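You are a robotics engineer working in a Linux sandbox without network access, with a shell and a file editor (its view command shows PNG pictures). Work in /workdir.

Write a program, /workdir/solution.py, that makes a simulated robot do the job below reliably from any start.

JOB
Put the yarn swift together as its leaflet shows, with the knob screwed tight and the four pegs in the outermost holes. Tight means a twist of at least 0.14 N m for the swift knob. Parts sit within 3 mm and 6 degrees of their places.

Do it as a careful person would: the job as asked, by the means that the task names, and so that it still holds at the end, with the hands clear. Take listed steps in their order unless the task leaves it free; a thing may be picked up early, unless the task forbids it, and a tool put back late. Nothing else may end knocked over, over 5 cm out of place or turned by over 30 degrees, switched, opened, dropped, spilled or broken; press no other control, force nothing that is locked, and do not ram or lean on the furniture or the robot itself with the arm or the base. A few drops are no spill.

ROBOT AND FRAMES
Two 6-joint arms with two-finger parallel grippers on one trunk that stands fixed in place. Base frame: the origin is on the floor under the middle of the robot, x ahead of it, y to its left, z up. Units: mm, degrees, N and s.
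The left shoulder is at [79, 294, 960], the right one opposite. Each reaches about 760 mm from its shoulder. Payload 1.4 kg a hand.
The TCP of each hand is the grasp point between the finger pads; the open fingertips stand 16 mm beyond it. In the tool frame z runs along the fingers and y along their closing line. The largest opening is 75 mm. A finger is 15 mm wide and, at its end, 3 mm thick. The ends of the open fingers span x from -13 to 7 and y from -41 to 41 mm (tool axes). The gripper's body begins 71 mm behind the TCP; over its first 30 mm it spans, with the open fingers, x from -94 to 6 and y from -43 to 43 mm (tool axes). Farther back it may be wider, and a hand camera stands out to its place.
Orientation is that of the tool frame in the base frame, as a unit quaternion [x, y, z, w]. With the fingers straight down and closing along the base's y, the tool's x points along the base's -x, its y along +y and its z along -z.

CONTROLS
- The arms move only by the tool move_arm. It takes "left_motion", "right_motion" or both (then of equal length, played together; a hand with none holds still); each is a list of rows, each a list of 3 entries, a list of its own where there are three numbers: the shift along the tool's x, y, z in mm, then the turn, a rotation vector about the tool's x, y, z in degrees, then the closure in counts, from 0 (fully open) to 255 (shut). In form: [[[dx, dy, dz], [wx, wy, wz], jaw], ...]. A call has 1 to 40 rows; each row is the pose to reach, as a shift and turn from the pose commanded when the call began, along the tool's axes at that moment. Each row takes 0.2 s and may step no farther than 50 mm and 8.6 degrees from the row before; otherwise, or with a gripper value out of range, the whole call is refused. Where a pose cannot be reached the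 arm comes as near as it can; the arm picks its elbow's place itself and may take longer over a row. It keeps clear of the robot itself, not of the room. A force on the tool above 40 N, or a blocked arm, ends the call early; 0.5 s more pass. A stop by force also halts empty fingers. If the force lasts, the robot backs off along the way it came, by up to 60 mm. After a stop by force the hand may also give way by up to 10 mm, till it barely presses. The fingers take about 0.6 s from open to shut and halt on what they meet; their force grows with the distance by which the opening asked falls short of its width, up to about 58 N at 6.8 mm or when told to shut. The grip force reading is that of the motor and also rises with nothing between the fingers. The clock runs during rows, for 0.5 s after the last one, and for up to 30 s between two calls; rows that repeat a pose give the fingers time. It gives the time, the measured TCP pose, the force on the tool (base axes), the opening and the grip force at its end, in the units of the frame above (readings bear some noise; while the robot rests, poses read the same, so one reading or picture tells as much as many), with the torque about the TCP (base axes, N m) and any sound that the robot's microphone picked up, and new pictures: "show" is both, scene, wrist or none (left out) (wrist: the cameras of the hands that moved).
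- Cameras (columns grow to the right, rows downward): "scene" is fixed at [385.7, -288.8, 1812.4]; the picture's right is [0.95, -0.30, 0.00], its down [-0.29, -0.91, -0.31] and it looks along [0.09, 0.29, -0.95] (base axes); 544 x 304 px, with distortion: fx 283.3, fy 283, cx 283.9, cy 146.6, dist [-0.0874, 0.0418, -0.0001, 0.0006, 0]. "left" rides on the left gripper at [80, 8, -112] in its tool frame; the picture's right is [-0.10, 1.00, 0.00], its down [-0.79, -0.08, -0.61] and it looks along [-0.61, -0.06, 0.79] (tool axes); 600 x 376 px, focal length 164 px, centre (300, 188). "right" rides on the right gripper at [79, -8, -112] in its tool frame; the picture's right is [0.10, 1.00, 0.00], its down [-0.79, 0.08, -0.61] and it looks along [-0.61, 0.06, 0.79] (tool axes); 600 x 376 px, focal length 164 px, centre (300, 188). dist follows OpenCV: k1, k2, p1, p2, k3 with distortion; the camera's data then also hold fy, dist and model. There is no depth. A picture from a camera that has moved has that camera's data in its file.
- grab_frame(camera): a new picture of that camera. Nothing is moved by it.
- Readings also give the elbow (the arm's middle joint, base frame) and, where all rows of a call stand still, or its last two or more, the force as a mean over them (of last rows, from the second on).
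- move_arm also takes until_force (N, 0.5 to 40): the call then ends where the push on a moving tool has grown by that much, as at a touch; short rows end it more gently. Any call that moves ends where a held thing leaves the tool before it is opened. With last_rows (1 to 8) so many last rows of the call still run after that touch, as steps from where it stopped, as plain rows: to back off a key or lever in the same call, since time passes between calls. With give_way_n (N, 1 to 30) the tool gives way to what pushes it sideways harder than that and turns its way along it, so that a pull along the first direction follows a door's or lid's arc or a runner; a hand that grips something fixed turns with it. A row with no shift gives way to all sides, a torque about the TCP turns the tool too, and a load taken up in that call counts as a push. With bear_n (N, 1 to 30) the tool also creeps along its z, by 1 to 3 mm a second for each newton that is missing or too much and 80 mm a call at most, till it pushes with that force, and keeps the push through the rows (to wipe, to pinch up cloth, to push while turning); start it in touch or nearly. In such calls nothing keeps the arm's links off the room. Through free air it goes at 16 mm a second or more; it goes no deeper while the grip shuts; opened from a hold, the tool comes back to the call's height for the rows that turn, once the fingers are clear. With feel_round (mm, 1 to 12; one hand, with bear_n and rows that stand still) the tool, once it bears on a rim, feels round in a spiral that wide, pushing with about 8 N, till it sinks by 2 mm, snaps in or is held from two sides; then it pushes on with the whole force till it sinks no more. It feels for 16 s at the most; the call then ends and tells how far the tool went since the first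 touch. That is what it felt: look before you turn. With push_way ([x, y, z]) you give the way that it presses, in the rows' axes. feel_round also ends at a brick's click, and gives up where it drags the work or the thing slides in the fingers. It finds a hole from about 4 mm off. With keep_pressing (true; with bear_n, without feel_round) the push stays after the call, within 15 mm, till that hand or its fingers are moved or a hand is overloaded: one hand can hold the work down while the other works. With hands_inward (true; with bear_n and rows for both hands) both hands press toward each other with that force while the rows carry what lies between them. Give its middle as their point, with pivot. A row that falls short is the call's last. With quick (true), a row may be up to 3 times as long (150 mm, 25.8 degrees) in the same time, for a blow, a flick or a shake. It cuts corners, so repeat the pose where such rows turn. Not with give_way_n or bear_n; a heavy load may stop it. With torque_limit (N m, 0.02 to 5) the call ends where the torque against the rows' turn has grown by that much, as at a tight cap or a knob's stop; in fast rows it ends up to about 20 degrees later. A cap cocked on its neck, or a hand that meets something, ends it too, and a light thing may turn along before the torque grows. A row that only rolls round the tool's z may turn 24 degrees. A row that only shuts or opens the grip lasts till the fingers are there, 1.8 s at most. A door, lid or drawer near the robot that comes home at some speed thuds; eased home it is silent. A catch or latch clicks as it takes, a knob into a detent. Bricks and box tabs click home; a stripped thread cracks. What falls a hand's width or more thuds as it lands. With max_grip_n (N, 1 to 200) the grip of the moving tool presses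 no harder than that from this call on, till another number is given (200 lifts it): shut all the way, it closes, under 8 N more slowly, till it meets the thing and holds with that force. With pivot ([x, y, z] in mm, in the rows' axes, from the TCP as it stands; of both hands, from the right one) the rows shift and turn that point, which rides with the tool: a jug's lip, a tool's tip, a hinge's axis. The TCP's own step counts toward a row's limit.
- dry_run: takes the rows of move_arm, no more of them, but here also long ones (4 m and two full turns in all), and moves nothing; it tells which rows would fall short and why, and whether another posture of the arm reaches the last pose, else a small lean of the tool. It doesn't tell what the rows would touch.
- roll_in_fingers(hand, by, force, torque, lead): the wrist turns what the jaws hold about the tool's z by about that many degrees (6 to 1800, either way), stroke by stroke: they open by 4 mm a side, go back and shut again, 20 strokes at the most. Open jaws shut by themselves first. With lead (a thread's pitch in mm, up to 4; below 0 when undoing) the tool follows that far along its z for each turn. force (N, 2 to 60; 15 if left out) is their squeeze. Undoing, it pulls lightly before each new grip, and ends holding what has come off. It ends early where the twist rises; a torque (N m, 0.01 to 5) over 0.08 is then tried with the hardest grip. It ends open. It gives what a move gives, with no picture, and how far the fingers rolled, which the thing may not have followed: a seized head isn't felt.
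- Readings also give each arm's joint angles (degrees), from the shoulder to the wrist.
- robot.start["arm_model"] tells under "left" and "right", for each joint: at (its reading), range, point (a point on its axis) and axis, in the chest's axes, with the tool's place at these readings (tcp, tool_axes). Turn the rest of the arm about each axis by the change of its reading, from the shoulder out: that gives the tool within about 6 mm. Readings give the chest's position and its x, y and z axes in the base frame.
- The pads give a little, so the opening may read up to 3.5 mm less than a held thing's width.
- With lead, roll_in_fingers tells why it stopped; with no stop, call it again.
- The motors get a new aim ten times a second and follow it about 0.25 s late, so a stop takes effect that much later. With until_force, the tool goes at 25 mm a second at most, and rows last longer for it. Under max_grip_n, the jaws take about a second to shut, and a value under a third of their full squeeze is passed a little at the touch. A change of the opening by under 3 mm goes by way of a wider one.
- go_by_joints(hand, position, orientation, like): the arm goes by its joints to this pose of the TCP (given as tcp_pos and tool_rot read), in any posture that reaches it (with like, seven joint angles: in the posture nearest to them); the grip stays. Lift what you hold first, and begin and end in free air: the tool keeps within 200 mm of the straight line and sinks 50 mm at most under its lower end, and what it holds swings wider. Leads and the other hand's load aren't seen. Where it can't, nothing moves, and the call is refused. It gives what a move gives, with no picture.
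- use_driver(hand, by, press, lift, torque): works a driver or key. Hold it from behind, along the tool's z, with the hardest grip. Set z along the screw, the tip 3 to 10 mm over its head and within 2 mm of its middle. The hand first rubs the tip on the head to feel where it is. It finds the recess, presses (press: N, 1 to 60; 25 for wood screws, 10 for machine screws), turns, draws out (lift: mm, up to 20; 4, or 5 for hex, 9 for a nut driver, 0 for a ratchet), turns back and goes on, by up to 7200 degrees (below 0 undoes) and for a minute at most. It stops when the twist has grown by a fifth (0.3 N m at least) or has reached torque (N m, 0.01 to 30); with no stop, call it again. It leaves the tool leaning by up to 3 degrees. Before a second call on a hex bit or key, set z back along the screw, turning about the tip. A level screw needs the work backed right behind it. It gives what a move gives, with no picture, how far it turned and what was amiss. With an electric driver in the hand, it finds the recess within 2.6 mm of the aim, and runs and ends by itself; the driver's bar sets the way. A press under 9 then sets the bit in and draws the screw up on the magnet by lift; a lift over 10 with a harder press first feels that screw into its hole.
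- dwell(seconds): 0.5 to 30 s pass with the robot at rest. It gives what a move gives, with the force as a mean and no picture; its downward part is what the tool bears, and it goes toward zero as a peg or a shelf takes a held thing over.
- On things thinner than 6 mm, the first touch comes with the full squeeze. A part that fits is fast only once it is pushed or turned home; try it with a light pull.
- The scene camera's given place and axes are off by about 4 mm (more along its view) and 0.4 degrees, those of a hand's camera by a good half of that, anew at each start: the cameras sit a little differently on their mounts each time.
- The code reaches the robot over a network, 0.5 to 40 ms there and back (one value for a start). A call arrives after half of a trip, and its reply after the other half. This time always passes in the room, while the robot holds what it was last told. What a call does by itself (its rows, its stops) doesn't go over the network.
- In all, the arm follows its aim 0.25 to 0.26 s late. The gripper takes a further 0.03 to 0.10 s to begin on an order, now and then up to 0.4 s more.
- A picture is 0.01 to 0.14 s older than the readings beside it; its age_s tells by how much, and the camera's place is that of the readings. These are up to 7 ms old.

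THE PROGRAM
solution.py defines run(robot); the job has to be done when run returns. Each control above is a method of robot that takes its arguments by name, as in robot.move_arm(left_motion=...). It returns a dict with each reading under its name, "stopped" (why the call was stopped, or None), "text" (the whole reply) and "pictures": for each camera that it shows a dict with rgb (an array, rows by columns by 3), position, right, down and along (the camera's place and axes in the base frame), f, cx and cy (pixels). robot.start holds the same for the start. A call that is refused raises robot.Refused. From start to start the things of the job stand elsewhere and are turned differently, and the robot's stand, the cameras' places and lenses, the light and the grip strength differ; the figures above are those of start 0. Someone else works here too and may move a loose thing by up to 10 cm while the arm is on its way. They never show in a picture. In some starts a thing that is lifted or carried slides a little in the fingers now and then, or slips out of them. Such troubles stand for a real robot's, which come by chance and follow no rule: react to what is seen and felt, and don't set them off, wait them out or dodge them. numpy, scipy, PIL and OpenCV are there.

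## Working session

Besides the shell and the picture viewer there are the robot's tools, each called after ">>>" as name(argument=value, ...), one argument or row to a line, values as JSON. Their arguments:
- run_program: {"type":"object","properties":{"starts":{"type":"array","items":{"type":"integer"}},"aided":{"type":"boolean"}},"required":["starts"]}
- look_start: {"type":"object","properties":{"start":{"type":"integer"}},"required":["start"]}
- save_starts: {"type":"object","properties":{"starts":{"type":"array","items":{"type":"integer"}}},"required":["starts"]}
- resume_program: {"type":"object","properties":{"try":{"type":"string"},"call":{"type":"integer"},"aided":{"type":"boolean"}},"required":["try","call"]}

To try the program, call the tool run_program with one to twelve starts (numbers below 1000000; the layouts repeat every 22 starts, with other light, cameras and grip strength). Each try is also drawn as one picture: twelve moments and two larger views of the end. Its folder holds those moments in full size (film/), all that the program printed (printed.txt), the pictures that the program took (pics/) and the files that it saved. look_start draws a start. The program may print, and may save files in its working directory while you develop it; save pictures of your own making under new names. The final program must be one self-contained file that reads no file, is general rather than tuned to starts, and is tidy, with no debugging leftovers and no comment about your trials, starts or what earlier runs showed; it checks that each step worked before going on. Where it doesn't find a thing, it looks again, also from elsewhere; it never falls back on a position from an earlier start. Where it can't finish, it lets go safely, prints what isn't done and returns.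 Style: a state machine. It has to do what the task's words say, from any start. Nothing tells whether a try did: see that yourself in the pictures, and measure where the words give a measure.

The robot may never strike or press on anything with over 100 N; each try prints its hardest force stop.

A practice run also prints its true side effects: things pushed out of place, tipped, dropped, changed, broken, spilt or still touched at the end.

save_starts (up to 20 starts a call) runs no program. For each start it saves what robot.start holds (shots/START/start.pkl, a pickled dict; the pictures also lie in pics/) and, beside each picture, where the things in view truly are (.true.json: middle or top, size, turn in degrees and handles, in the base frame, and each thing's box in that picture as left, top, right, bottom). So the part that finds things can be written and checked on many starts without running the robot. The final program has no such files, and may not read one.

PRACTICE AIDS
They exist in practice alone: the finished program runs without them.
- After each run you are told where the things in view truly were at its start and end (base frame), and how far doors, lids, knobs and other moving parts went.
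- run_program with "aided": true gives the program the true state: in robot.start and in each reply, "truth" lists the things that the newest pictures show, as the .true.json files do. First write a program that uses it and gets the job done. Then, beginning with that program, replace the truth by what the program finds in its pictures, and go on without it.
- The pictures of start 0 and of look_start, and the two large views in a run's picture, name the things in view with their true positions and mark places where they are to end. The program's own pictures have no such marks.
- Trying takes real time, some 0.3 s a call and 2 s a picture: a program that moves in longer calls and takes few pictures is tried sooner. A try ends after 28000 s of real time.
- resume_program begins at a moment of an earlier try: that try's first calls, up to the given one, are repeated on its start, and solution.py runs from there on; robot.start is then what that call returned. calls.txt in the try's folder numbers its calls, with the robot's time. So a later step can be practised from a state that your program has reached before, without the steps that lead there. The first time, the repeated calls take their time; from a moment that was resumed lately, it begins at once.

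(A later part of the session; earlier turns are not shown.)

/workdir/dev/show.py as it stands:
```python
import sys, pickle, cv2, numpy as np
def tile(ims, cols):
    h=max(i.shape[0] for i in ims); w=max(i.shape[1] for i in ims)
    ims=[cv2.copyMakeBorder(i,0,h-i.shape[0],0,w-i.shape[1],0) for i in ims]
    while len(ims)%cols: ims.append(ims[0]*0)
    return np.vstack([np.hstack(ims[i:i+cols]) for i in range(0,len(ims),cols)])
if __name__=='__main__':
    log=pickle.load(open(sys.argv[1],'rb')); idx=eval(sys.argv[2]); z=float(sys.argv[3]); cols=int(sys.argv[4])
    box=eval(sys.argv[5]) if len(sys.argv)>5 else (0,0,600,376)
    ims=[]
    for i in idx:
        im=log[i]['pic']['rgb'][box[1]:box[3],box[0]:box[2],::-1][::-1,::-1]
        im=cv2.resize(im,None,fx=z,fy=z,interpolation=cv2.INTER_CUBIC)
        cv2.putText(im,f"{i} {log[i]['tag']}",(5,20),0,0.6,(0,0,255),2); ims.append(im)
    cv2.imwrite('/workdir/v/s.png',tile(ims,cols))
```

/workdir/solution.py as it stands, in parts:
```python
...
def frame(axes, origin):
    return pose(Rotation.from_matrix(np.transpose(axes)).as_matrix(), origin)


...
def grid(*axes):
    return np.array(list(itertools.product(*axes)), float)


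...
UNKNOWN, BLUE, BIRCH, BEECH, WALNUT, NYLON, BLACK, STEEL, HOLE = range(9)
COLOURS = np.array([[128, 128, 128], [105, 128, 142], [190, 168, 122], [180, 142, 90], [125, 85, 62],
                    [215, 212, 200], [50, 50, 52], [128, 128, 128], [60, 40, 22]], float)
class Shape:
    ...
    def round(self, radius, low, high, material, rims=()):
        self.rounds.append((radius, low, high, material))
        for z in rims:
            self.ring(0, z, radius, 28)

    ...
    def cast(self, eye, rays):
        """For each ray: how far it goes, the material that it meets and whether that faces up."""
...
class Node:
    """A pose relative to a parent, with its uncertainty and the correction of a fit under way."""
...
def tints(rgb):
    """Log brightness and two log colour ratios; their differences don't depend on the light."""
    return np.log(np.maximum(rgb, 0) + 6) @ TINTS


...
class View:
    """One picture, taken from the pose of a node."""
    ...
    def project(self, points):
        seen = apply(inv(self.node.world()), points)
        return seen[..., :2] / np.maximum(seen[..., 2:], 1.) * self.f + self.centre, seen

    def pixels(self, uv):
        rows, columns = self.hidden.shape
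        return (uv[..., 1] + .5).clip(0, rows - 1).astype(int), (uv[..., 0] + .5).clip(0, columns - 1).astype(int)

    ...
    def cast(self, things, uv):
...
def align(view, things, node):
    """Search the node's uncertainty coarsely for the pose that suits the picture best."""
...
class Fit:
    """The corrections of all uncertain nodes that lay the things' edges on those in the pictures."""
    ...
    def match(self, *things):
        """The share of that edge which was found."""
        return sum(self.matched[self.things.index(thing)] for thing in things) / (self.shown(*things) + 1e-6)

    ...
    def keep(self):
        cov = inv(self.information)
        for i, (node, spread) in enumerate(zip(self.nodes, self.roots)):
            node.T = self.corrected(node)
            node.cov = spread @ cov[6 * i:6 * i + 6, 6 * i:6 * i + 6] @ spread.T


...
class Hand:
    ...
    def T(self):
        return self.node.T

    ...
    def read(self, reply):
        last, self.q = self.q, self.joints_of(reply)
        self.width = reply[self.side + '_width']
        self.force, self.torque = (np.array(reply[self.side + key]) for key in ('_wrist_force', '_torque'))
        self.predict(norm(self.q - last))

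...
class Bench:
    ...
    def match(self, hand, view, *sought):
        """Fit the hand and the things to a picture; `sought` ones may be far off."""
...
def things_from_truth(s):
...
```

>>> run_program(
  starts=[2,3,5,6,7,9,12,14,17,18,20,21],
  aided=true,
)

```text
start 2: the program ran to its end; ended at 23 s after 12 calls; force stops 0; side effects: none; picture: runs/031_start2/film.png
truly, at the start (base frame, mm): cross foot middle [472.0, -297.0, 759.0], turned -90.0 degrees; nylon spacer middle [470.0, -486.0, 751.0], turned 75.0 degrees; wooden washer middle [407.0, -216.0, 746.0], turned 119.0 degrees; swift arm middle [637.0, 3.0, 758.0], turned -90.0 degrees; swift arm middle [698.0, -57.0, 758.0], turned -90.0 degrees; skein peg middle [522.0, 303.0, 816.0], turned -90.0 degrees; skein peg middle [522.0, 253.0, 816.0], turned -90.0 degrees; skein peg middle [522.0, 203.0, 816.0], turned -90.0 degrees; skein peg middle [522.0, 153.0, 816.0], turned -90.0 degrees; swift knob middle [531.0, -154.0, 759.0], turned 151.0 degrees; swift base middle [522.0, -27.0, 790.0], turned -45.0 degrees; blue parts board middle [572.0, -27.0, 754.0], turned -90.0 degrees
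truly, at the end (base frame, mm): cross foot middle [472.0, -297.0, 759.0], turned -90.0 degrees; nylon spacer middle [470.0, -486.0, 751.0], turned 75.0 degrees; wooden washer middle [407.0, -216.0, 746.0], turned 119.0 degrees; swift arm middle [637.0, 3.0, 758.0], turned -90.0 degrees; swift arm middle [698.0, -57.0, 758.0], turned -90.0 degrees; skein peg middle [522.0, 303.0, 816.0], turned -90.0 degrees; skein peg middle [522.0, 253.0, 816.0], turned -90.0 degrees; skein peg middle [522.0, 203.0, 816.0], turned -90.0 degrees; skein peg middle [522.0, 153.0, 816.0], turned -90.0 degrees; swift knob middle [531.0, -154.0, 759.0], turned 151.0 degrees; swift base middle [522.0, -27.0, 790.0], turned -45.0 degrees; blue parts board middle [572.0, -27.0, 754.0], turned -90.0 degrees

start 3: the program crashed; ended at 1 s after 1 calls; force stops 0; side effects: none; picture: runs/031_start3/film.png
truly, at the start (base frame, mm): cross foot middle [458.0, -543.0, 757.0], turned -151.0 degrees; nylon spacer middle [355.0, -417.0, 755.0], turned -82.0 degrees; wooden washer middle [421.0, -265.0, 755.0], turned 82.0 degrees; swift arm middle [587.0, -97.0, 758.0], turned -90.0 degrees; swift arm middle [648.0, -157.0, 758.0], turned -90.0 degrees; skein peg middle [472.0, 203.0, 816.0], turned -90.0 degrees; skein peg middle [472.0, 153.0, 816.0], turned -90.0 degrees; skein peg middle [472.0, 103.0, 816.0], turned -90.0 degrees; skein peg middle [472.0, 53.0, 816.0], turned -90.0 degrees; swift knob middle [565.0, -433.0, 759.0], turned -147.0 degrees
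truly, at the end (base frame, mm): cross foot middle [458.0, -543.0, 757.0], turned -151.0 degrees; nylon spacer middle [355.0, -417.0, 755.0], turned -82.0 degrees; wooden washer middle [421.0, -265.0, 755.0], turned 82.0 degrees; swift arm middle [587.0, -97.0, 758.0], turned -90.0 degrees; swift arm middle [648.0, -157.0, 758.0], turned -90.0 degrees; skein peg middle [472.0, 203.0, 816.0], turned -90.0 degrees; skein peg middle [472.0, 153.0, 816.0], turned -90.0 degrees; skein peg middle [472.0, 103.0, 816.0], turned -90.0 degrees; skein peg middle [472.0, 53.0, 816.0], turned -90.0 degrees; swift knob middle [565.0, -433.0, 759.0], turned -147.0 degrees
  STOP 1 t: 1.5
left_tcp_pos: [288.6, 428.2, 968.7]
left_tool_rot: [-0.069, 0.998, 0.004, 0.003]
left_wrist_force: [0.1, -0.6, -0.7]
left_torque: [0.01, 0.02, 0.01]
left_width: 75.0
left_grip_force: 0.1
left_joint angles: [-26.1, 6.4, 0.0, 100.4, 72.7, 90.2, -18.3]
left_elbow: [103.8, 321.9, 1222.0]
right_tc
Traceback (most recent call last):
  File "solution.py", line 1373, in run
    swing(h, pose(aim(sg * 30, 5), (240, sg * 510, 975)))
    ~~~~~^^^^^^^^^^^^^^^^^^^^^^^^^^^^^^^^^^^^^^^^^^^^^^^^
  File "solution.py", line 1367, in swing
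    h.follow(h.true_q + np.outer(eased(max(5 * abs(q - h.true_q).max(), norm(T[:3, 3] - h.T[:3, 3])), 36), q - h.true_q))
    ~~~~~~~~^^^^^^^^^^^^^^^^^^^^^^^^^^^^^^^^^^^^^^^^^^^^^^^^^^^^^^^^^^^^^^^^^^^^^^^^^^^^^^^^^^^^^^^^^^^^^^^^^^^^^^^^^^^^^
  File "solution.py", line 803, in follow
    self.send([*commands, commands[-1]], [*jaws, jaws[-1]], **options)
    ~~~~~~~~~^^^^^^^^^^^^^^^^^^^^^^^^^^^^^^^^^^^^^^^^^^^^^^^^^^^^^^^^^
  File "solution.py", line 783, in send
    raise Stopped(f"the {self.side} arm stopped: {reply['stopped']}")
<run_path>.Stopped: the left arm stopped: stopped in row 5 (left hand): the arm was blocked (forearm on something outside); the commanded pose is now the measured one

start 5: the program ran to its end; ended at 23 s after 12 calls; force stops 0; side effects: none; picture: runs/031_start5/film.png
truly, at the start (base frame, mm): cross foot middle [482.0, -412.0, 757.0], turned 104.0 degrees; nylon spacer middle [513.0, -235.0, 760.0], turned -76.0 degrees; wooden washer middle [575.0, -328.0, 755.0], turned 143.0 degrees; swift arm middle [587.0, 53.0, 758.0], turned -90.0 degrees; swift arm middle [648.0, -7.0, 758.0], turned -90.0 degrees; skein peg middle [472.0, 353.0, 816.0], turned -90.0 degrees; skein peg middle [472.0, 303.0, 816.0], turned -90.0 degrees; skein peg middle [472.0, 253.0, 816.0], turned -90.0 degrees; skein peg middle [472.0, 203.0, 816.0], turned -90.0 degrees; swift knob middle [497.0, -102.0, 759.0], turned -70.0 degrees; swift base middle [472.0, 23.0, 790.0], turned -45.0 degrees; blue parts board middle [522.0, 23.0, 754.0], turned -90.0 degrees
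truly, at the end (base frame, mm): cross foot middle [482.0, -412.0, 757.0], turned 104.0 degrees; nylon spacer middle [513.0, -235.0, 760.0], turned -76.0 degrees; wooden washer middle [575.0, -328.0, 755.0], turned 143.0 degrees; swift arm middle [587.0, 53.0, 758.0], turned -90.0 degrees; swift arm middle [648.0, -7.0, 758.0], turned -90.0 degrees; skein peg middle [472.0, 353.0, 816.0], turned -90.0 degrees; skein peg middle [472.0, 303.0, 816.0], turned -90.0 degrees; skein peg middle [472.0, 253.0, 816.0], turned -90.0 degrees; skein peg middle [472.0, 203.0, 816.0], turned -90.0 degrees; swift knob middle [497.0, -102.0, 759.0], turned -70.0 degrees; swift base middle [472.0, 23.0, 790.0], turned -45.0 degrees; blue parts board middle [522.0, 23.0, 754.0], turned -90.0 degrees

start 6: the program ran to its end; ended at 23 s after 12 calls; force stops 0; side effects: none; picture: runs/031_start6/film.png
truly, at the start (base frame, mm): cross foot middle [422.0, -297.0, 759.0], turned -90.0 degrees; nylon spacer middle [342.0, -322.0, 751.0], turned -86.0 degrees; wooden washer middle [579.0, -330.0, 755.0], turned 89.0 degrees; swift arm middle [587.0, 3.0, 758.0], turned -90.0 degrees; swift arm middle [648.0, -57.0, 758.0], turned -90.0 degrees; skein peg middle [472.0, 303.0, 816.0], turned -90.0 degrees; skein peg middle [472.0, 253.0, 816.0], turned -90.0 degrees; skein peg middle [472.0, 203.0, 816.0], turned -90.0 degrees; skein peg middle [472.0, 153.0, 816.0], turned -90.0 degrees; swift knob middle [570.0, -384.0, 759.0], turned -77.0 degrees; swift base middle [472.0, -27.0, 790.0], turned -45.0 degrees; blue parts board middle [522.0, -27.0, 754.0], turned -90.0 degrees
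truly, at the end (base frame, mm): cross foot middle [422.0, -297.0, 759.0], turned -90.0 degrees; nylon spacer middle [342.0, -322.0, 751.0], turned -86.0 degrees; wooden washer middle [579.0, -330.0, 755.0], turned 89.0 degrees; swift arm middle [587.0, 3.0, 758.0], turned -90.0 degrees; swift arm middle [648.0, -57.0, 758.0], turned -90.0 degrees; skein peg middle [472.0, 303.0, 816.0], turned -90.0 degrees; skein peg middle [472.0, 253.0, 816.0], turned -90.0 degrees; skein peg middle [472.0, 203.0, 816.0], turned -90.0 degrees; skein peg middle [472.0, 153.0, 816.0], turned -90.0 degrees; swift knob middle [570.0, -384.0, 759.0], turned -77.0 degrees; swift base middle [472.0, -27.0, 790.0], turned -45.0 degrees; blue parts board middle [522.0, -27.0, 754.0], turned -90.0 degrees

start 7: the program ran to its end; ended at 26 s after 12 calls; force stops 0; side effects: none; picture: runs/031_start7/film.png
truly, at the start (base frame, mm): cross foot middle [462.0, -371.0, 758.0], turned 69.0 degrees; nylon spacer middle [574.0, -412.0, 751.0], turned -111.0 degrees; wooden washer middle [367.0, -299.0, 753.0], turned -62.0 degrees; swift arm middle [587.0, 53.0, 758.0], turned -90.0 degrees; swift arm middle [648.0, -7.0, 758.0], turned -90.0 degrees; skein peg middle [472.0, 353.0, 816.0], turned -90.0 degrees; skein peg middle [472.0, 303.0, 816.0], turned -90.0 degrees; skein peg middle [472.0, 253.0, 816.0], turned -90.0 degrees; skein peg middle [472.0, 203.0, 816.0], turned -90.0 degrees; swift knob middle [558.0, -296.0, 759.0], turned -128.0 degrees; swift base middle [472.0, 23.0, 790.0], turned -45.0 degrees; blue parts board middle [522.0, 23.0, 754.0], turned -90.0 degrees
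truly, at the end (base frame, mm): cross foot middle [462.0, -371.0, 758.0], turned 69.0 degrees; nylon spacer middle [574.0, -412.0, 751.0], turned -111.0 degrees; wooden washer middle [367.0, -299.0, 753.0], turned -62.0 degrees; swift arm middle [587.0, 53.0, 758.0], turned -90.0 degrees; swift arm middle [648.0, -7.0, 758.0], turned -90.0 degrees; skein peg middle [472.0, 353.0, 816.0], turned -90.0 degrees; skein peg middle [472.0, 303.0, 816.0], turned -90.0 degrees; skein peg middle [472.0, 253.0, 816.0], turned -90.0 degrees; skein peg middle [472.0, 203.0, 816.0], turned -90.0 degrees; swift knob middle [558.0, -296.0, 759.0], turned -128.0 degrees; swift base middle [472.0, 23.0, 790.0], turned -45.0 degrees; blue parts board middle [522.0, 23.0, 754.0], turned -90.0 degrees

start 9: the program crashed; ended at 2 s after 1 calls; force stops 0; side effects: none; picture: runs/031_start9/film.png
truly, at the start (base frame, mm): cross foot middle [362.0, -384.0, 757.0], turned -83.0 degrees; nylon spacer middle [459.0, -328.0, 760.0], turned 30.0 degrees; wooden washer middle [350.0, -200.0, 746.0], turned 112.0 degrees; swift arm middle [587.0, -47.0, 758.0], turned -90.0 degrees; swift arm middle [648.0, -107.0, 758.0], turned -90.0 degrees; skein peg middle [472.0, 253.0, 816.0], turned -90.0 degrees; skein peg middle [472.0, 203.0, 816.0], turned -90.0 degrees; skein peg middle [472.0, 153.0, 816.0], turned -90.0 degrees; skein peg middle [472.0, 103.0, 816.0], turned -90.0 degrees; swift knob middle [535.0, -218.0, 759.0], turned -65.0 degrees; swift base middle [472.0, -77.0, 790.0], turned -45.0 degrees; blue parts board middle [522.0, -77.0, 754.0], turned -90.0 degrees
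truly, at the end (base frame, mm): cross foot middle [362.0, -384.0, 757.0], turned -83.0 degrees; nylon spacer middle [459.0, -328.0, 760.0], turned 30.0 degrees; wooden washer middle [350.0, -200.0, 746.0], turned 112.0 degrees; swift arm middle [587.0, -47.0, 758.0], turned -90.0 degrees; swift arm middle [648.0, -107.0, 758.0], turned -90.0 degrees; skein peg middle [472.0, 253.0, 816.0], turned -90.0 degrees; skein peg middle [472.0, 203.0, 816.0], turned -90.0 degrees; skein peg middle [472.0, 153.0, 816.0], turned -90.0 degrees; skein peg middle [472.0, 103.0, 816.0], turned -90.0 degrees; swift knob middle [535.0, -218.0, 759.0], turned -65.0 degrees; swift base middle [472.0, -77.0, 790.0], turned -45.0 degrees; blue parts board middle [522.0, -77.0, 754.0], turned -90.0 degrees
  STOP 1 t: 1.6
left_tcp_pos: [267.8, 469.1, 984.4]
left_tool_rot: [-0.132, 0.991, 0.009, 0.019]
left_wrist_force: [-0.9, -1.0, 0.1]
left_torque: [-0.02, -0.02, -0.03]
left_width: 75.0
left_grip_force: 0.0
left_joint angles: [-35.8, 5.7, 0.0, 97.3, 74.6, 89.9, -20.6]
left_elbow: [97.0, 327.0, 1223.0]
right_t
Traceback (most recent call last):
  File "solution.py", line 1373, in run
    swing(h, pose(aim(sg * 30, 5), (240, sg * 510, 975)))
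    ~~~~~^^^^^^^^^^^^^^^^^^^^^^^^^^^^^^^^^^^^^^^^^^^^^^^^
  File "solution.py", line 1367, in swing
    h.follow(h.true_q + np.outer(eased(max(5 * abs(q - h.true_q).max(), norm(T[:3, 3] - h.T[:3, 3])), 36), q - h.true_q))
    ~~~~~~~~^^^^^^^^^^^^^^^^^^^^^^^^^^^^^^^^^^^^^^^^^^^^^^^^^^^^^^^^^^^^^^^^^^^^^^^^^^^^^^^^^^^^^^^^^^^^^^^^^^^^^^^^^^^^^
  File "solution.py", line 803, in follow
    self.send([*commands, commands[-1]], [*jaws, jaws[-1]], **options)
    ~~~~~~~~~^^^^^^^^^^^^^^^^^^^^^^^^^^^^^^^^^^^^^^^^^^^^^^^^^^^^^^^^^
  File "solution.py", line 783, in send
    raise Stopped(f"the {self.side} arm stopped: {reply['stopped']}")
<run_path>.Stopped: the left arm stopped: stopped in row 5 (left hand): the arm was blocked (forearm on something outside); the commanded pose is now the measured one

start 12: the program crashed; ended at 2 s after 1 calls; force stops 0; side effects: none; picture: runs/031_start12/film.png
truly, at the start (base frame, mm): cross foot middle [422.0, -347.0, 759.0], turned -90.0 degrees; nylon spacer middle [486.0, -243.0, 760.0], turned -90.0 degrees; wooden washer middle [368.0, -399.0, 753.0], turned -54.0 degrees; swift arm middle [587.0, -47.0, 758.0], turned -90.0 degrees; swift arm middle [648.0, -107.0, 758.0], turned -90.0 degrees; skein peg middle [472.0, 253.0, 816.0], turned -90.0 degrees; skein peg middle [472.0, 203.0, 816.0], turned -90.0 degrees; skein peg middle [472.0, 153.0, 816.0], turned -90.0 degrees; skein peg middle [472.0, 103.0, 816.0], turned -90.0 degrees; swift knob middle [576.0, -432.0, 759.0], turned -112.0 degrees; swift base middle [472.0, -77.0, 790.0], turned -45.0 degrees; blue parts board middle [522.0, -77.0, 754.0], turned -90.0 degrees
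truly, at the end (base frame, mm): cross foot middle [422.0, -347.0, 759.0], turned -90.0 degrees; nylon spacer middle [486.0, -243.0, 760.0], turned -90.0 degrees; wooden washer middle [368.0, -399.0, 753.0], turned -54.0 degrees; swift arm middle [587.0, -47.0, 758.0], turned -90.0 degrees; swift arm middle [648.0, -107.0, 758.0], turned -90.0 degrees; skein peg middle [472.0, 253.0, 816.0], turned -90.0 degrees; skein peg middle [472.0, 203.0, 816.0], turned -90.0 degrees; skein peg middle [472.0, 153.0, 816.0], turned -90.0 degrees; skein peg middle [472.0, 103.0, 816.0], turned -90.0 degrees; swift knob middle [576.0, -432.0, 759.0], turned -112.0 degrees; swift base middle [472.0, -77.0, 790.0], turned -45.0 degrees; blue parts board middle [522.0, -77.0, 754.0], turned -90.0 degrees
  STOP 1 t: 2.2
left_tcp_pos: [280.5, 460.1, 987.8]
left_tool_rot: [-0.143, 0.988, 0.003, 0.053]
left_wrist_force: [2.8, -2.8, -1.0]
left_torque: [0.06, 0.01, 0.04]
left_width: 74.9
left_grip_force: 0.0
left_joint angles: [-34.6, 4.0, 0.0, 97.9, 72.4, 87.5, -18.0]
left_elbow: [92.0, 321.9, 1223.2]
right_tcp_
Traceback (most recent call last):
  File "solution.py", line 1373, in run
    swing(h, pose(aim(sg * 30, 5), (240, sg * 510, 975)))
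    ~~~~~^^^^^^^^^^^^^^^^^^^^^^^^^^^^^^^^^^^^^^^^^^^^^^^^
  File "solution.py", line 1367, in swing
    h.follow(h.true_q + np.outer(eased(max(5 * abs(q - h.true_q).max(), norm(T[:3, 3] - h.T[:3, 3])), 36), q - h.true_q))
    ~~~~~~~~^^^^^^^^^^^^^^^^^^^^^^^^^^^^^^^^^^^^^^^^^^^^^^^^^^^^^^^^^^^^^^^^^^^^^^^^^^^^^^^^^^^^^^^^^^^^^^^^^^^^^^^^^^^^^
  File "solution.py", line 803, in follow
    self.send([*commands, commands[-1]], [*jaws, jaws[-1]], **options)
    ~~~~~~~~~^^^^^^^^^^^^^^^^^^^^^^^^^^^^^^^^^^^^^^^^^^^^^^^^^^^^^^^^^
  File "solution.py", line 783, in send
    raise Stopped(f"the {self.side} arm stopped: {reply['stopped']}")
<run_path>.Stopped: the left arm stopped: stopped in row 8 (left hand): the arm was blocked (forearm on something outside); the commanded pose is now the measured one

start 14: the program crashed; ended at 2 s after 1 calls; force stops 0; side effects: none; picture: runs/031_start14/film.png
truly, at the start (base frame, mm): cross foot middle [532.0, -306.0, 759.0], turned 13.0 degrees; nylon spacer middle [521.0, -225.0, 760.0], turned -130.0 degrees; wooden washer middle [548.0, -417.0, 755.0], turned -84.0 degrees; swift arm middle [637.0, 3.0, 758.0], turned -90.0 degrees; swift arm middle [698.0, -57.0, 758.0], turned -90.0 degrees; skein peg middle [522.0, 303.0, 816.0], turned -90.0 degrees; skein peg middle [522.0, 253.0, 816.0], turned -90.0 degrees; skein peg middle [522.0, 203.0, 816.0], turned -90.0 degrees; skein peg middle [522.0, 153.0, 816.0], turned -90.0 degrees; swift knob middle [405.0, -198.0, 750.0], turned 160.0 degrees
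truly, at the end (base frame, mm): cross foot middle [532.0, -306.0, 759.0], turned 13.0 degrees; nylon spacer middle [521.0, -225.0, 760.0], turned -130.0 degrees; wooden washer middle [548.0, -417.0, 755.0], turned -84.0 degrees; swift arm middle [637.0, 3.0, 758.0], turned -90.0 degrees; swift arm middle [698.0, -57.0, 758.0], turned -90.0 degrees; skein peg middle [522.0, 303.0, 816.0], turned -90.0 degrees; skein peg middle [522.0, 253.0, 816.0], turned -90.0 degrees; skein peg middle [522.0, 203.0, 816.0], turned -90.0 degrees; skein peg middle [522.0, 153.0, 816.0], turned -90.0 degrees; swift knob middle [405.0, -198.0, 750.0], turned 160.0 degrees
  STOP 1 t: 1.8
left_tcp_pos: [249.2, 496.6, 975.3]
left_tool_rot: [-0.213, 0.976, 0.012, 0.035]
left_wrist_force: [1.1, 0.8, 0.0]
left_torque: [0.0, 0.04, 0.02]
left_width: 75.0
left_grip_force: 0.1
left_joint angles: [-43.6, 5.4, 0.0, 99.4, 71.1, 89.2, -19.0]
left_elbow: [92.0, 331.0, 1222.9]
right_tcp_pos
Traceback (most recent call last):
  File "solution.py", line 1373, in run
    swing(h, pose(aim(sg * 30, 5), (240, sg * 510, 975)))
    ~~~~~^^^^^^^^^^^^^^^^^^^^^^^^^^^^^^^^^^^^^^^^^^^^^^^^
  File "solution.py", line 1367, in swing
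    h.follow(h.true_q + np.outer(eased(max(5 * abs(q - h.true_q).max(), norm(T[:3, 3] - h.T[:3, 3])), 36), q - h.true_q))
    ~~~~~~~~^^^^^^^^^^^^^^^^^^^^^^^^^^^^^^^^^^^^^^^^^^^^^^^^^^^^^^^^^^^^^^^^^^^^^^^^^^^^^^^^^^^^^^^^^^^^^^^^^^^^^^^^^^^^^
  File "solution.py", line 803, in follow
    self.send([*commands, commands[-1]], [*jaws, jaws[-1]], **options)
    ~~~~~~~~~^^^^^^^^^^^^^^^^^^^^^^^^^^^^^^^^^^^^^^^^^^^^^^^^^^^^^^^^^
  File "solution.py", line 783, in send
    raise Stopped(f"the {self.side} arm stopped: {reply['stopped']}")
<run_path>.Stopped: the left arm stopped: stopped in row 7 (left hand): the arm was blocked (forearm on something outside); the commanded pose is now the measured one

start 17: the program crashed; ended at 2 s after 1 calls; force stops 0; side effects: none; picture: runs/031_start17/film.png
truly, at the start (base frame, mm): cross foot middle [476.0, -322.0, 759.0], turned -111.0 degrees; nylon spacer middle [355.0, -234.0, 755.0], turned 34.0 degrees; wooden washer middle [715.0, -241.0, 746.0], turned -66.0 degrees; swift arm middle [587.0, -47.0, 758.0], turned -90.0 degrees; swift arm middle [648.0, -107.0, 758.0], turned -90.0 degrees; skein peg middle [472.0, 253.0, 816.0], turned -90.0 degrees; skein peg middle [472.0, 203.0, 816.0], turned -90.0 degrees; skein peg middle [472.0, 153.0, 816.0], turned -90.0 degrees; skein peg middle [472.0, 103.0, 816.0], turned -90.0 degrees; swift knob middle [577.0, -431.0, 759.0], turned 43.0 degrees; swift base middle [472.0, -77.0, 790.0], turned -45.0 degrees; blue parts board middle [522.0, -77.0, 754.0], turned -90.0 degrees
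truly, at the end (base frame, mm): cross foot middle [476.0, -322.0, 759.0], turned -111.0 degrees; nylon spacer middle [355.0, -234.0, 755.0], turned 34.0 degrees; wooden washer middle [715.0, -241.0, 746.0], turned -66.0 degrees; swift arm middle [587.0, -47.0, 758.0], turned -90.0 degrees; swift arm middle [648.0, -107.0, 758.0], turned -90.0 degrees; skein peg middle [472.0, 253.0, 816.0], turned -90.0 degrees; skein peg middle [472.0, 203.0, 816.0], turned -90.0 degrees; skein peg middle [472.0, 153.0, 816.0], turned -90.0 degrees; skein peg middle [472.0, 103.0, 816.0], turned -90.0 degrees; swift knob middle [577.0, -431.0, 759.0], turned 43.0 degrees; swift base middle [472.0, -77.0, 790.0], turned -45.0 degrees; blue parts board middle [522.0, -77.0, 754.0], turned -90.0 degrees
  STOP 1 t: 2.1
left_tcp_pos: [267.5, 456.4, 973.3]
left_tool_rot: [-0.152, 0.988, -0.007, 0.012]
left_wrist_force: [-0.1, -1.2, -0.5]
left_torque: [-0.06, 0.04, 0.0]
left_width: 74.9
left_grip_force: 0.0
left_joint angles: [-35.0, 5.6, 0.0, 100.0, 73.5, 88.7, -17.5]
left_elbow: [97.0, 326.0, 1223.0]
right_t
Traceback (most recent call last):
  File "solution.py", line 1373, in run
    swing(h, pose(aim(sg * 30, 5), (240, sg * 510, 975)))
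    ~~~~~^^^^^^^^^^^^^^^^^^^^^^^^^^^^^^^^^^^^^^^^^^^^^^^^
  File "solution.py", line 1367, in swing
    h.follow(h.true_q + np.outer(eased(max(5 * abs(q - h.true_q).max(), norm(T[:3, 3] - h.T[:3, 3])), 36), q - h.true_q))
    ~~~~~~~~^^^^^^^^^^^^^^^^^^^^^^^^^^^^^^^^^^^^^^^^^^^^^^^^^^^^^^^^^^^^^^^^^^^^^^^^^^^^^^^^^^^^^^^^^^^^^^^^^^^^^^^^^^^^^
  File "solution.py", line 803, in follow
    self.send([*commands, commands[-1]], [*jaws, jaws[-1]], **options)
    ~~~~~~~~~^^^^^^^^^^^^^^^^^^^^^^^^^^^^^^^^^^^^^^^^^^^^^^^^^^^^^^^^^
  File "solution.py", line 783, in send
    raise Stopped(f"the {self.side} arm stopped: {reply['stopped']}")
<run_path>.Stopped: the left arm stopped: stopped in row 7 (left hand): the arm was blocked (forearm on something outside); the commanded pose is now the measured one

start 18: the program ran to its end; ended at 21 s after 12 calls; force stops 0; side effects: none; picture: runs/031_start18/film.png
truly, at the start (base frame, mm): cross foot middle [448.0, -185.0, 759.0], turned 152.0 degrees; nylon spacer middle [474.0, -60.0, 760.0], turned 98.0 degrees; wooden washer middle [478.0, -332.0, 753.0], turned 27.0 degrees; swift arm middle [587.0, 103.0, 758.0], turned -90.0 degrees; swift arm middle [648.0, 43.0, 758.0], turned -90.0 degrees; skein peg middle [472.0, 403.0, 816.0], turned -90.0 degrees; skein peg middle [472.0, 353.0, 816.0], turned -90.0 degrees; skein peg middle [472.0, 303.0, 816.0], turned -90.0 degrees; skein peg middle [472.0, 253.0, 816.0], turned -90.0 degrees; swift knob middle [600.0, -174.0, 759.0], turned 82.0 degrees
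truly, at the end (base frame, mm): cross foot middle [448.0, -185.0, 759.0], turned 152.0 degrees; nylon spacer middle [474.0, -60.0, 760.0], turned 98.0 degrees; wooden washer middle [478.0, -332.0, 753.0], turned 27.0 degrees; swift arm middle [587.0, 103.0, 758.0], turned -90.0 degrees; swift arm middle [648.0, 43.0, 758.0], turned -90.0 degrees; skein peg middle [472.0, 403.0, 816.0], turned -90.0 degrees; skein peg middle [472.0, 353.0, 816.0], turned -90.0 degrees; skein peg middle [472.0, 303.0, 816.0], turned -90.0 degrees; skein peg middle [472.0, 253.0, 816.0], turned -90.0 degrees; swift knob middle [600.0, -174.0, 759.0], turned 82.0 degrees; swift base middle [472.0, 73.0, 790.0], turned -45.0 degrees; blue parts board middle [522.0, 73.0, 754.0], turned -90.0 degrees

start 20: the program crashed; ended at 2 s after 1 calls; force stops 0; side effects: none; picture: runs/031_start20/film.png
truly, at the start (base frame, mm): cross foot middle [416.0, -418.0, 758.0], turned 103.0 degrees; nylon spacer middle [543.0, -437.0, 757.0], turned 169.0 degrees; wooden washer middle [627.0, -352.0, 755.0], turned -159.0 degrees; swift arm middle [587.0, 3.0, 758.0], turned -90.0 degrees; swift arm middle [648.0, -57.0, 758.0], turned -90.0 degrees; skein peg middle [472.0, 303.0, 816.0], turned -90.0 degrees; skein peg middle [472.0, 253.0, 816.0], turned -90.0 degrees; skein peg middle [472.0, 203.0, 816.0], turned -90.0 degrees; skein peg middle [472.0, 153.0, 816.0], turned -90.0 degrees; swift knob middle [374.0, -207.0, 759.0], turned 41.0 degrees; swift base middle [472.0, -27.0, 790.0], turned -45.0 degrees; blue parts board middle [522.0, -27.0, 754.0], turned -90.0 degrees
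truly, at the end (base frame, mm): cross foot middle [416.0, -418.0, 758.0], turned 103.0 degrees; nylon spacer middle [543.0, -437.0, 757.0], turned 169.0 degrees; wooden washer middle [627.0, -352.0, 755.0], turned -159.0 degrees; swift arm middle [587.0, 3.0, 758.0], turned -90.0 degrees; swift arm middle [648.0, -57.0, 758.0], turned -90.0 degrees; skein peg middle [472.0, 303.0, 816.0], turned -90.0 degrees; skein peg middle [472.0, 253.0, 816.0], turned -90.0 degrees; skein peg middle [472.0, 203.0, 816.0], turned -90.0 degrees; skein peg middle [472.0, 153.0, 816.0], turned -90.0 degrees; swift knob middle [374.0, -207.0, 759.0], turned 41.0 degrees; swift base middle [472.0, -27.0, 790.0], turned -45.0 degrees; blue parts board middle [522.0, -27.0, 754.0], turned -90.0 degrees
  STOP 1 t: 1.9
left_tcp_pos: [244.4, 500.2, 973.2]
left_tool_rot: [-0.227, 0.973, 0.011, 0.034]
left_wrist_force: [0.2, -0.2, 1.3]
left_torque: [-0.01, 0.01, 0.03]
left_width: 75.0
left_grip_force: 0.1
left_joint angles: [-45.0, 5.3, 0.0, 99.9, 70.7, 89.0, -18.7]
left_elbow: [90.9, 332.0, 1223.2]
right_tcp_
Traceback (most recent call last):
  File "solution.py", line 1373, in run
    swing(h, pose(aim(sg * 30, 5), (240, sg * 510, 975)))
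    ~~~~~^^^^^^^^^^^^^^^^^^^^^^^^^^^^^^^^^^^^^^^^^^^^^^^^
  File "solution.py", line 1367, in swing
    h.follow(h.true_q + np.outer(eased(max(5 * abs(q - h.true_q).max(), norm(T[:3, 3] - h.T[:3, 3])), 36), q - h.true_q))
    ~~~~~~~~^^^^^^^^^^^^^^^^^^^^^^^^^^^^^^^^^^^^^^^^^^^^^^^^^^^^^^^^^^^^^^^^^^^^^^^^^^^^^^^^^^^^^^^^^^^^^^^^^^^^^^^^^^^^^
  File "solution.py", line 803, in follow
    self.send([*commands, commands[-1]], [*jaws, jaws[-1]], **options)
    ~~~~~~~~~^^^^^^^^^^^^^^^^^^^^^^^^^^^^^^^^^^^^^^^^^^^^^^^^^^^^^^^^^
  File "solution.py", line 783, in send
    raise Stopped(f"the {self.side} arm stopped: {reply['stopped']}")
<run_path>.Stopped: the left arm stopped: stopped in row 7 (left hand): the arm was blocked (forearm on something outside); the commanded pose is now the measured one

start 21: the program ran to its end; ended at 23 s after 12 calls; force stops 0; side effects: none; picture: runs/031_start21/film.png
truly, at the start (base frame, mm): cross foot middle [386.0, -209.0, 759.0], turned -92.0 degrees; nylon spacer middle [559.0, -256.0, 760.0], turned -149.0 degrees; wooden washer middle [600.0, -344.0, 755.0], turned 143.0 degrees; swift arm middle [587.0, 53.0, 758.0], turned -90.0 degrees; swift arm middle [648.0, -7.0, 758.0], turned -90.0 degrees; skein peg middle [472.0, 353.0, 816.0], turned -90.0 degrees; skein peg middle [472.0, 303.0, 816.0], turned -90.0 degrees; skein peg middle [472.0, 253.0, 816.0], turned -90.0 degrees; skein peg middle [472.0, 203.0, 816.0], turned -90.0 degrees; swift knob middle [481.0, -388.0, 755.0], turned 40.0 degrees; swift base middle [472.0, 23.0, 790.0], turned -45.0 degrees; blue parts board middle [522.0, 23.0, 754.0], turned -90.0 degrees
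truly, at the end (base frame, mm): cross foot middle [386.0, -209.0, 759.0], turned -92.0 degrees; nylon spacer middle [559.0, -256.0, 760.0], turned -149.0 degrees; wooden washer middle [600.0, -344.0, 755.0], turned 143.0 degrees; swift arm middle [587.0, 53.0, 758.0], turned -90.0 degrees; swift arm middle [648.0, -7.0, 758.0], turned -90.0 degrees; skein peg middle [472.0, 303.0, 816.0], turned -90.0 degrees; skein peg middle [472.0, 253.0, 816.0], turned -90.0 degrees; skein peg middle [472.0, 203.0, 816.0], turned -90.0 degrees; swift knob middle [481.0, -388.0, 755.0], turned 40.0 degrees; swift base middle [472.0, 23.0, 790.0], turned -45.0 degrees; blue parts board middle [522.0, 23.0, 754.0], turned -90.0 degrees
```

```bash
cd /workdir; python3 - <<'E'
import cv2,glob,sys
sys.path.insert(0,'dev')
from show import tile
ims=[]
for s in (3,9,14,20):
    f=sorted(glob.glob(f'runs/031_start{s}/film/*'))[-1]
    ims.append(cv2.resize(cv2.imread(f),(816,456)))
    ims.append(cv2.resize(cv2.imread(f'shots/{s}/pics/000_left.png')[::-1,::-1],(816,456)))
cv2.imwrite('v/s.png',tile(ims,2))
E
```

```text
(no output)
```

View /workdir/v/s.png

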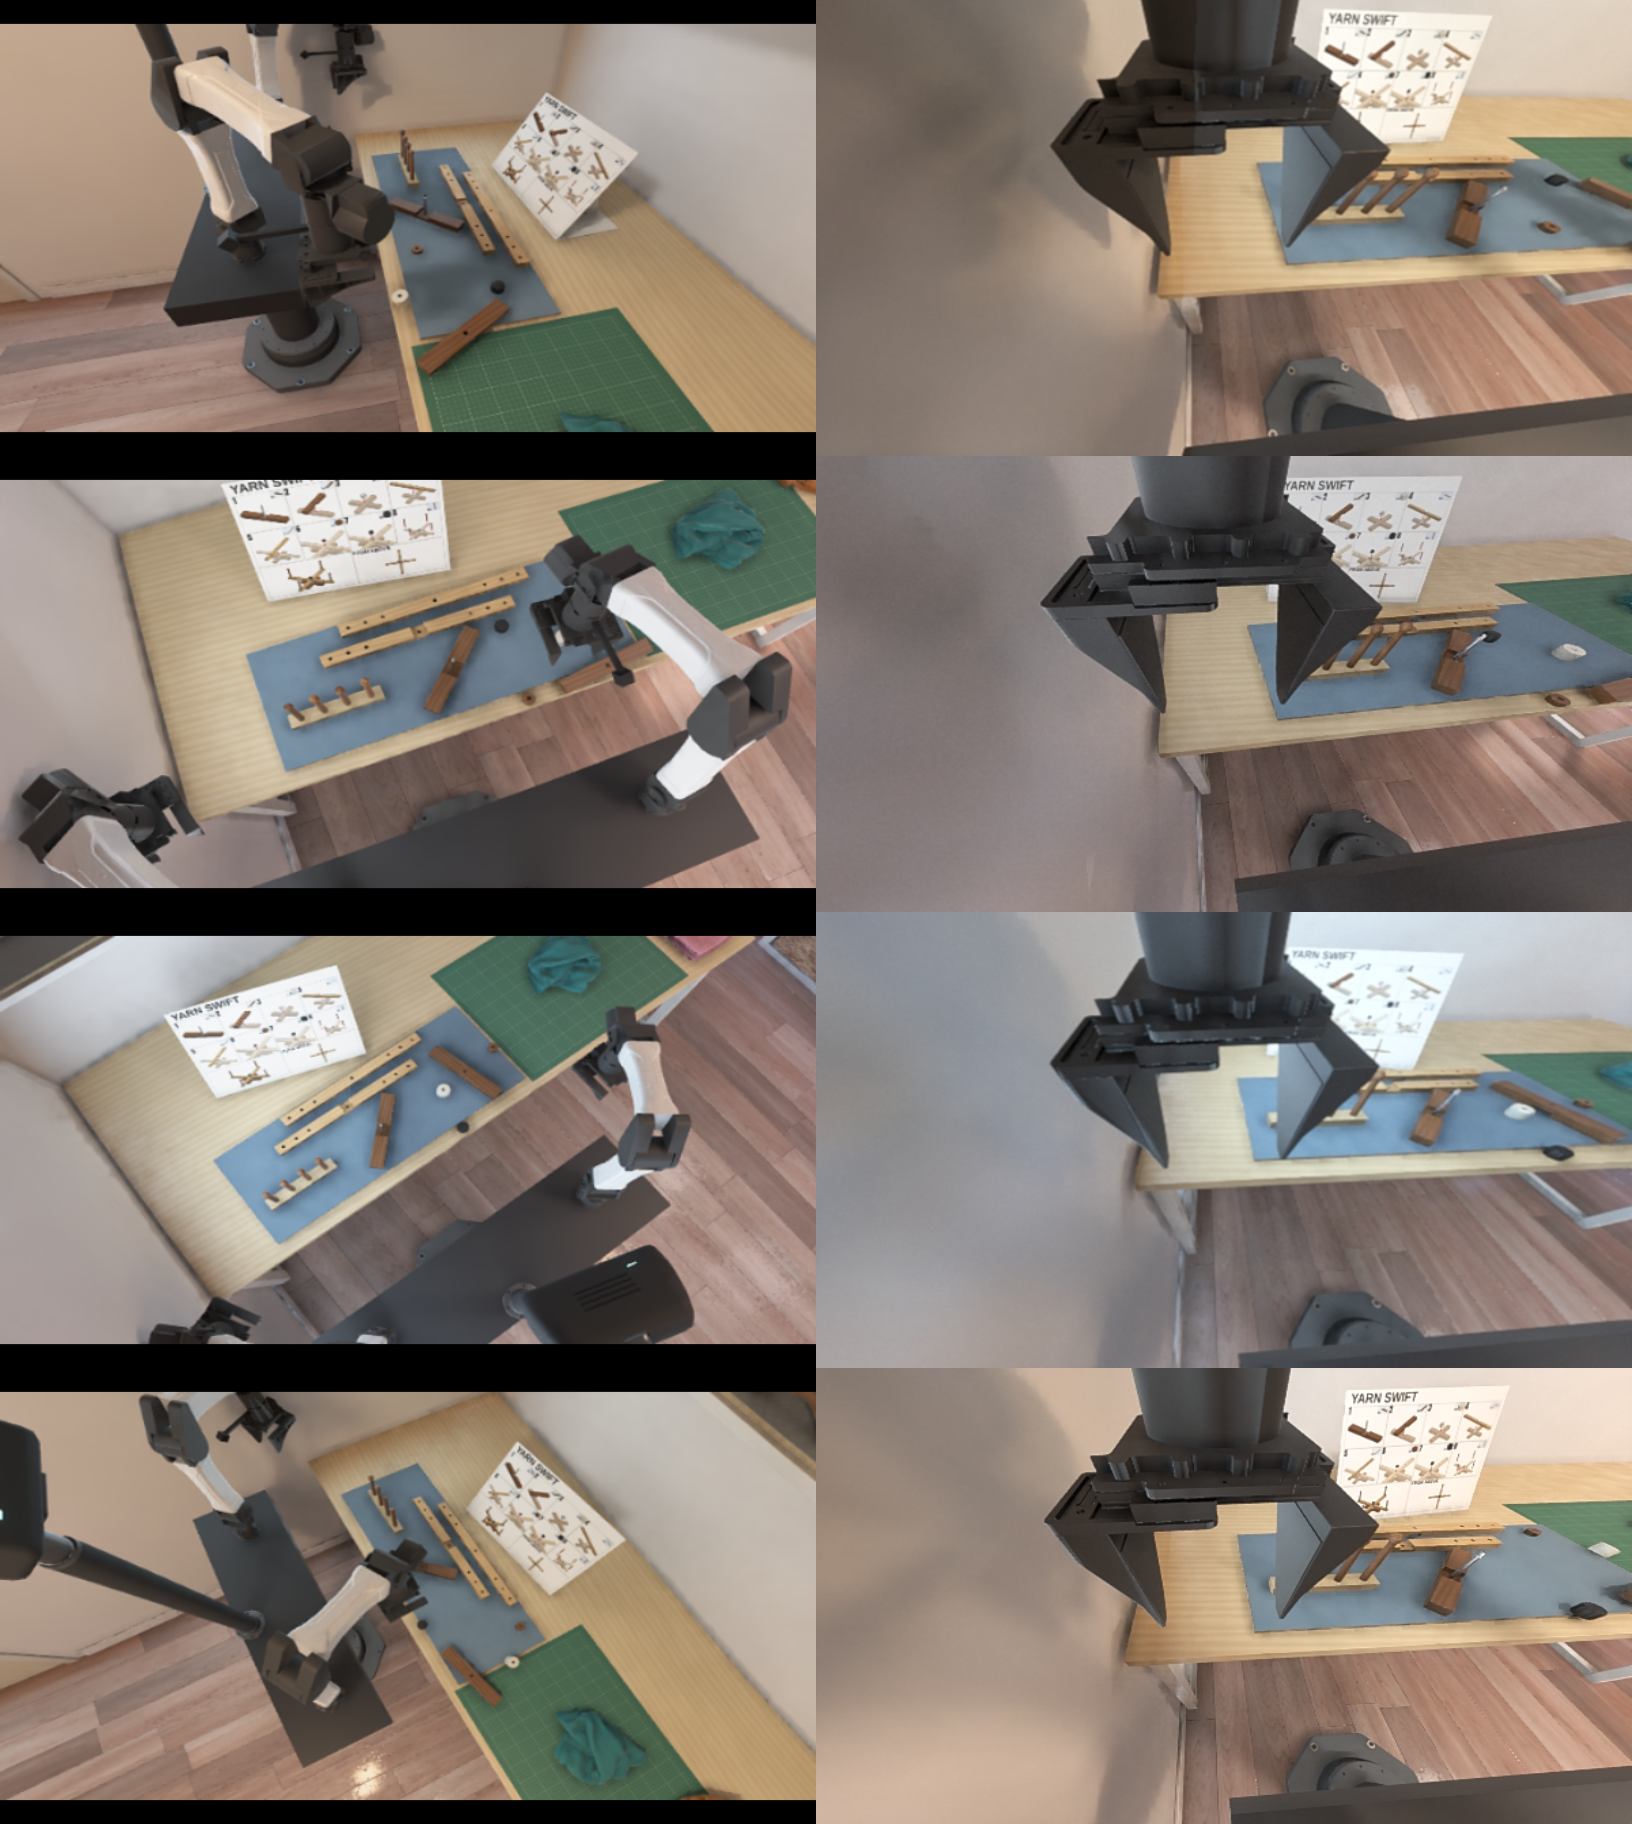

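```bash
cd /workdir; cat > dev/f2.py <<'E'
exec(open('/workdir/solution.py').read())
out={}
for s in range(40):
    st=pickle.load(open(f'shots/{s}/start.pkl','rb')); p=st['pictures']['scene']; th=things_from_truth(s)
    cam=Node(frame([p['right'],p['down'],p['along']],p['position']),None,(4,4,6,.4,.4,.4))
    v=View(p,cam); things=list(th.values())
    align(v,things,cam); f=Fit([v],things); f.keep()
    uv=grid(np.arange(0,544),np.arange(0,304)); d,m,top=v.cast(things,uv); m=m.reshape(544,304).T; top=top.reshape(544,304).T
    t=tints(v.rgb); med=lambda mask: np.median(t[cv2.erode(mask.astype(np.uint8),np.ones((2,2)))>0],0)
    blue=med(m==BLUE); out.setdefault('blue',[]).append(blue)
    for k in (BIRCH,BEECH,NYLON,BLACK,WALNUT):
        if (m==k).sum()>12 and (k in(BIRCH,BEECH,WALNUT) or f.match(th['spacer' if k==NYLON else 'knob'])>.4): out.setdefault(k,[]).append(med(m==k)-blue)
    if 'washer' in th and f.match(th['washer'])>.4: out.setdefault('washer',[]).append(med(v.cast([th['washer']],uv)[1].reshape(544,304).T>0)-blue)
    c=th['board'].T[:3,3]
    for name,P in (('table',c+grid((165,175),np.arange(-300,300,10),(-9,))),('mat',c+grid(np.arange(0,150,10),(-440,-460),(-9,)))):
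        out.setdefault(name,[]).append(np.median(t[v.pixels(v.project(P)[0])],0)-blue)
    print(s,round(f.match(*things),2),end='; ')
print()
for k,a in out.items():
    a=np.array(a); print(k,len(a),np.median(a,0),'lo',np.nanpercentile(a,5,0),'hi',np.nanpercentile(a,95,0), 'model', tints(COLOURS[k])-tints(COLOURS[BLUE]) if isinstance(k,int) else '')
E
python3 dev/f2.py 2>&1 | grep -v Warn
```

```text
0 0.85; 1 0.83; 2 0.91; 3 0.76; 4 0.85; 5 0.88; 6 0.62; 7 0.83; 8 0.78; 9 0.85; 10 0.82; 11 0.87; 12 0.79; 13 0.87; 14 0.92; 15 0.85; 16 0.85; 17 0.78; 18 0.9; 19 0.85; 20 0.86; 21 0.75; 22 0.82; 23 0.88; 24 0.87; 25 0.84; 26 0.84; 27 0.84; 28 0.89; 29 0.86; 30 0.9; 31 0.72; 32 0.82; 33 0.83; 34 0.83; 35 0.89; 36 0.91; 37 0.88; 38 0.89; 39 0.69; 
blue 40 [ 4.83 -0.22  0.02] lo [ 4.58 -0.33  0.01] hi [ 4.99 -0.11  0.04] model 
2 40 [0.27 0.46 0.02] lo [ 0.13  0.37 -0.  ] hi [0.32 0.51 0.02] model [0.23 0.71 0.05]
3 40 [0.24 0.65 0.03] lo [0.14 0.59 0.02] hi [0.33 0.7  0.03] model [0.06 0.95 0.06]
5 34 [ 0.48  0.33 -0.01] lo [ 0.33  0.29 -0.01] hi [0.62 0.38 0.  ] model [ 0.5   0.36 -0.02]
6 39 [-0.8   0.21 -0.03] lo [-0.94  0.14 -0.04] hi [-0.64  0.35 -0.01] model [-0.83  0.25 -0.06]
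4 40 [-0.3   0.75 -0.04] lo [-0.38  0.6  -0.05] hi [-0.2   0.82 -0.03] model [-0.33  0.94 -0.08]
washer 40 [-0.35  0.7  -0.04] lo [-0.52  0.56 -0.06] hi [-0.21  0.83 -0.  ] model 
table 40 [0.25 0.55 0.03] lo [0.17 0.48 0.02] hi [0.35 0.57 0.03] model 
mat 40 [-0.25  0.12  0.23] lo [-0.46  0.09  0.01] hi [-0.09  0.33  0.25] model 
```

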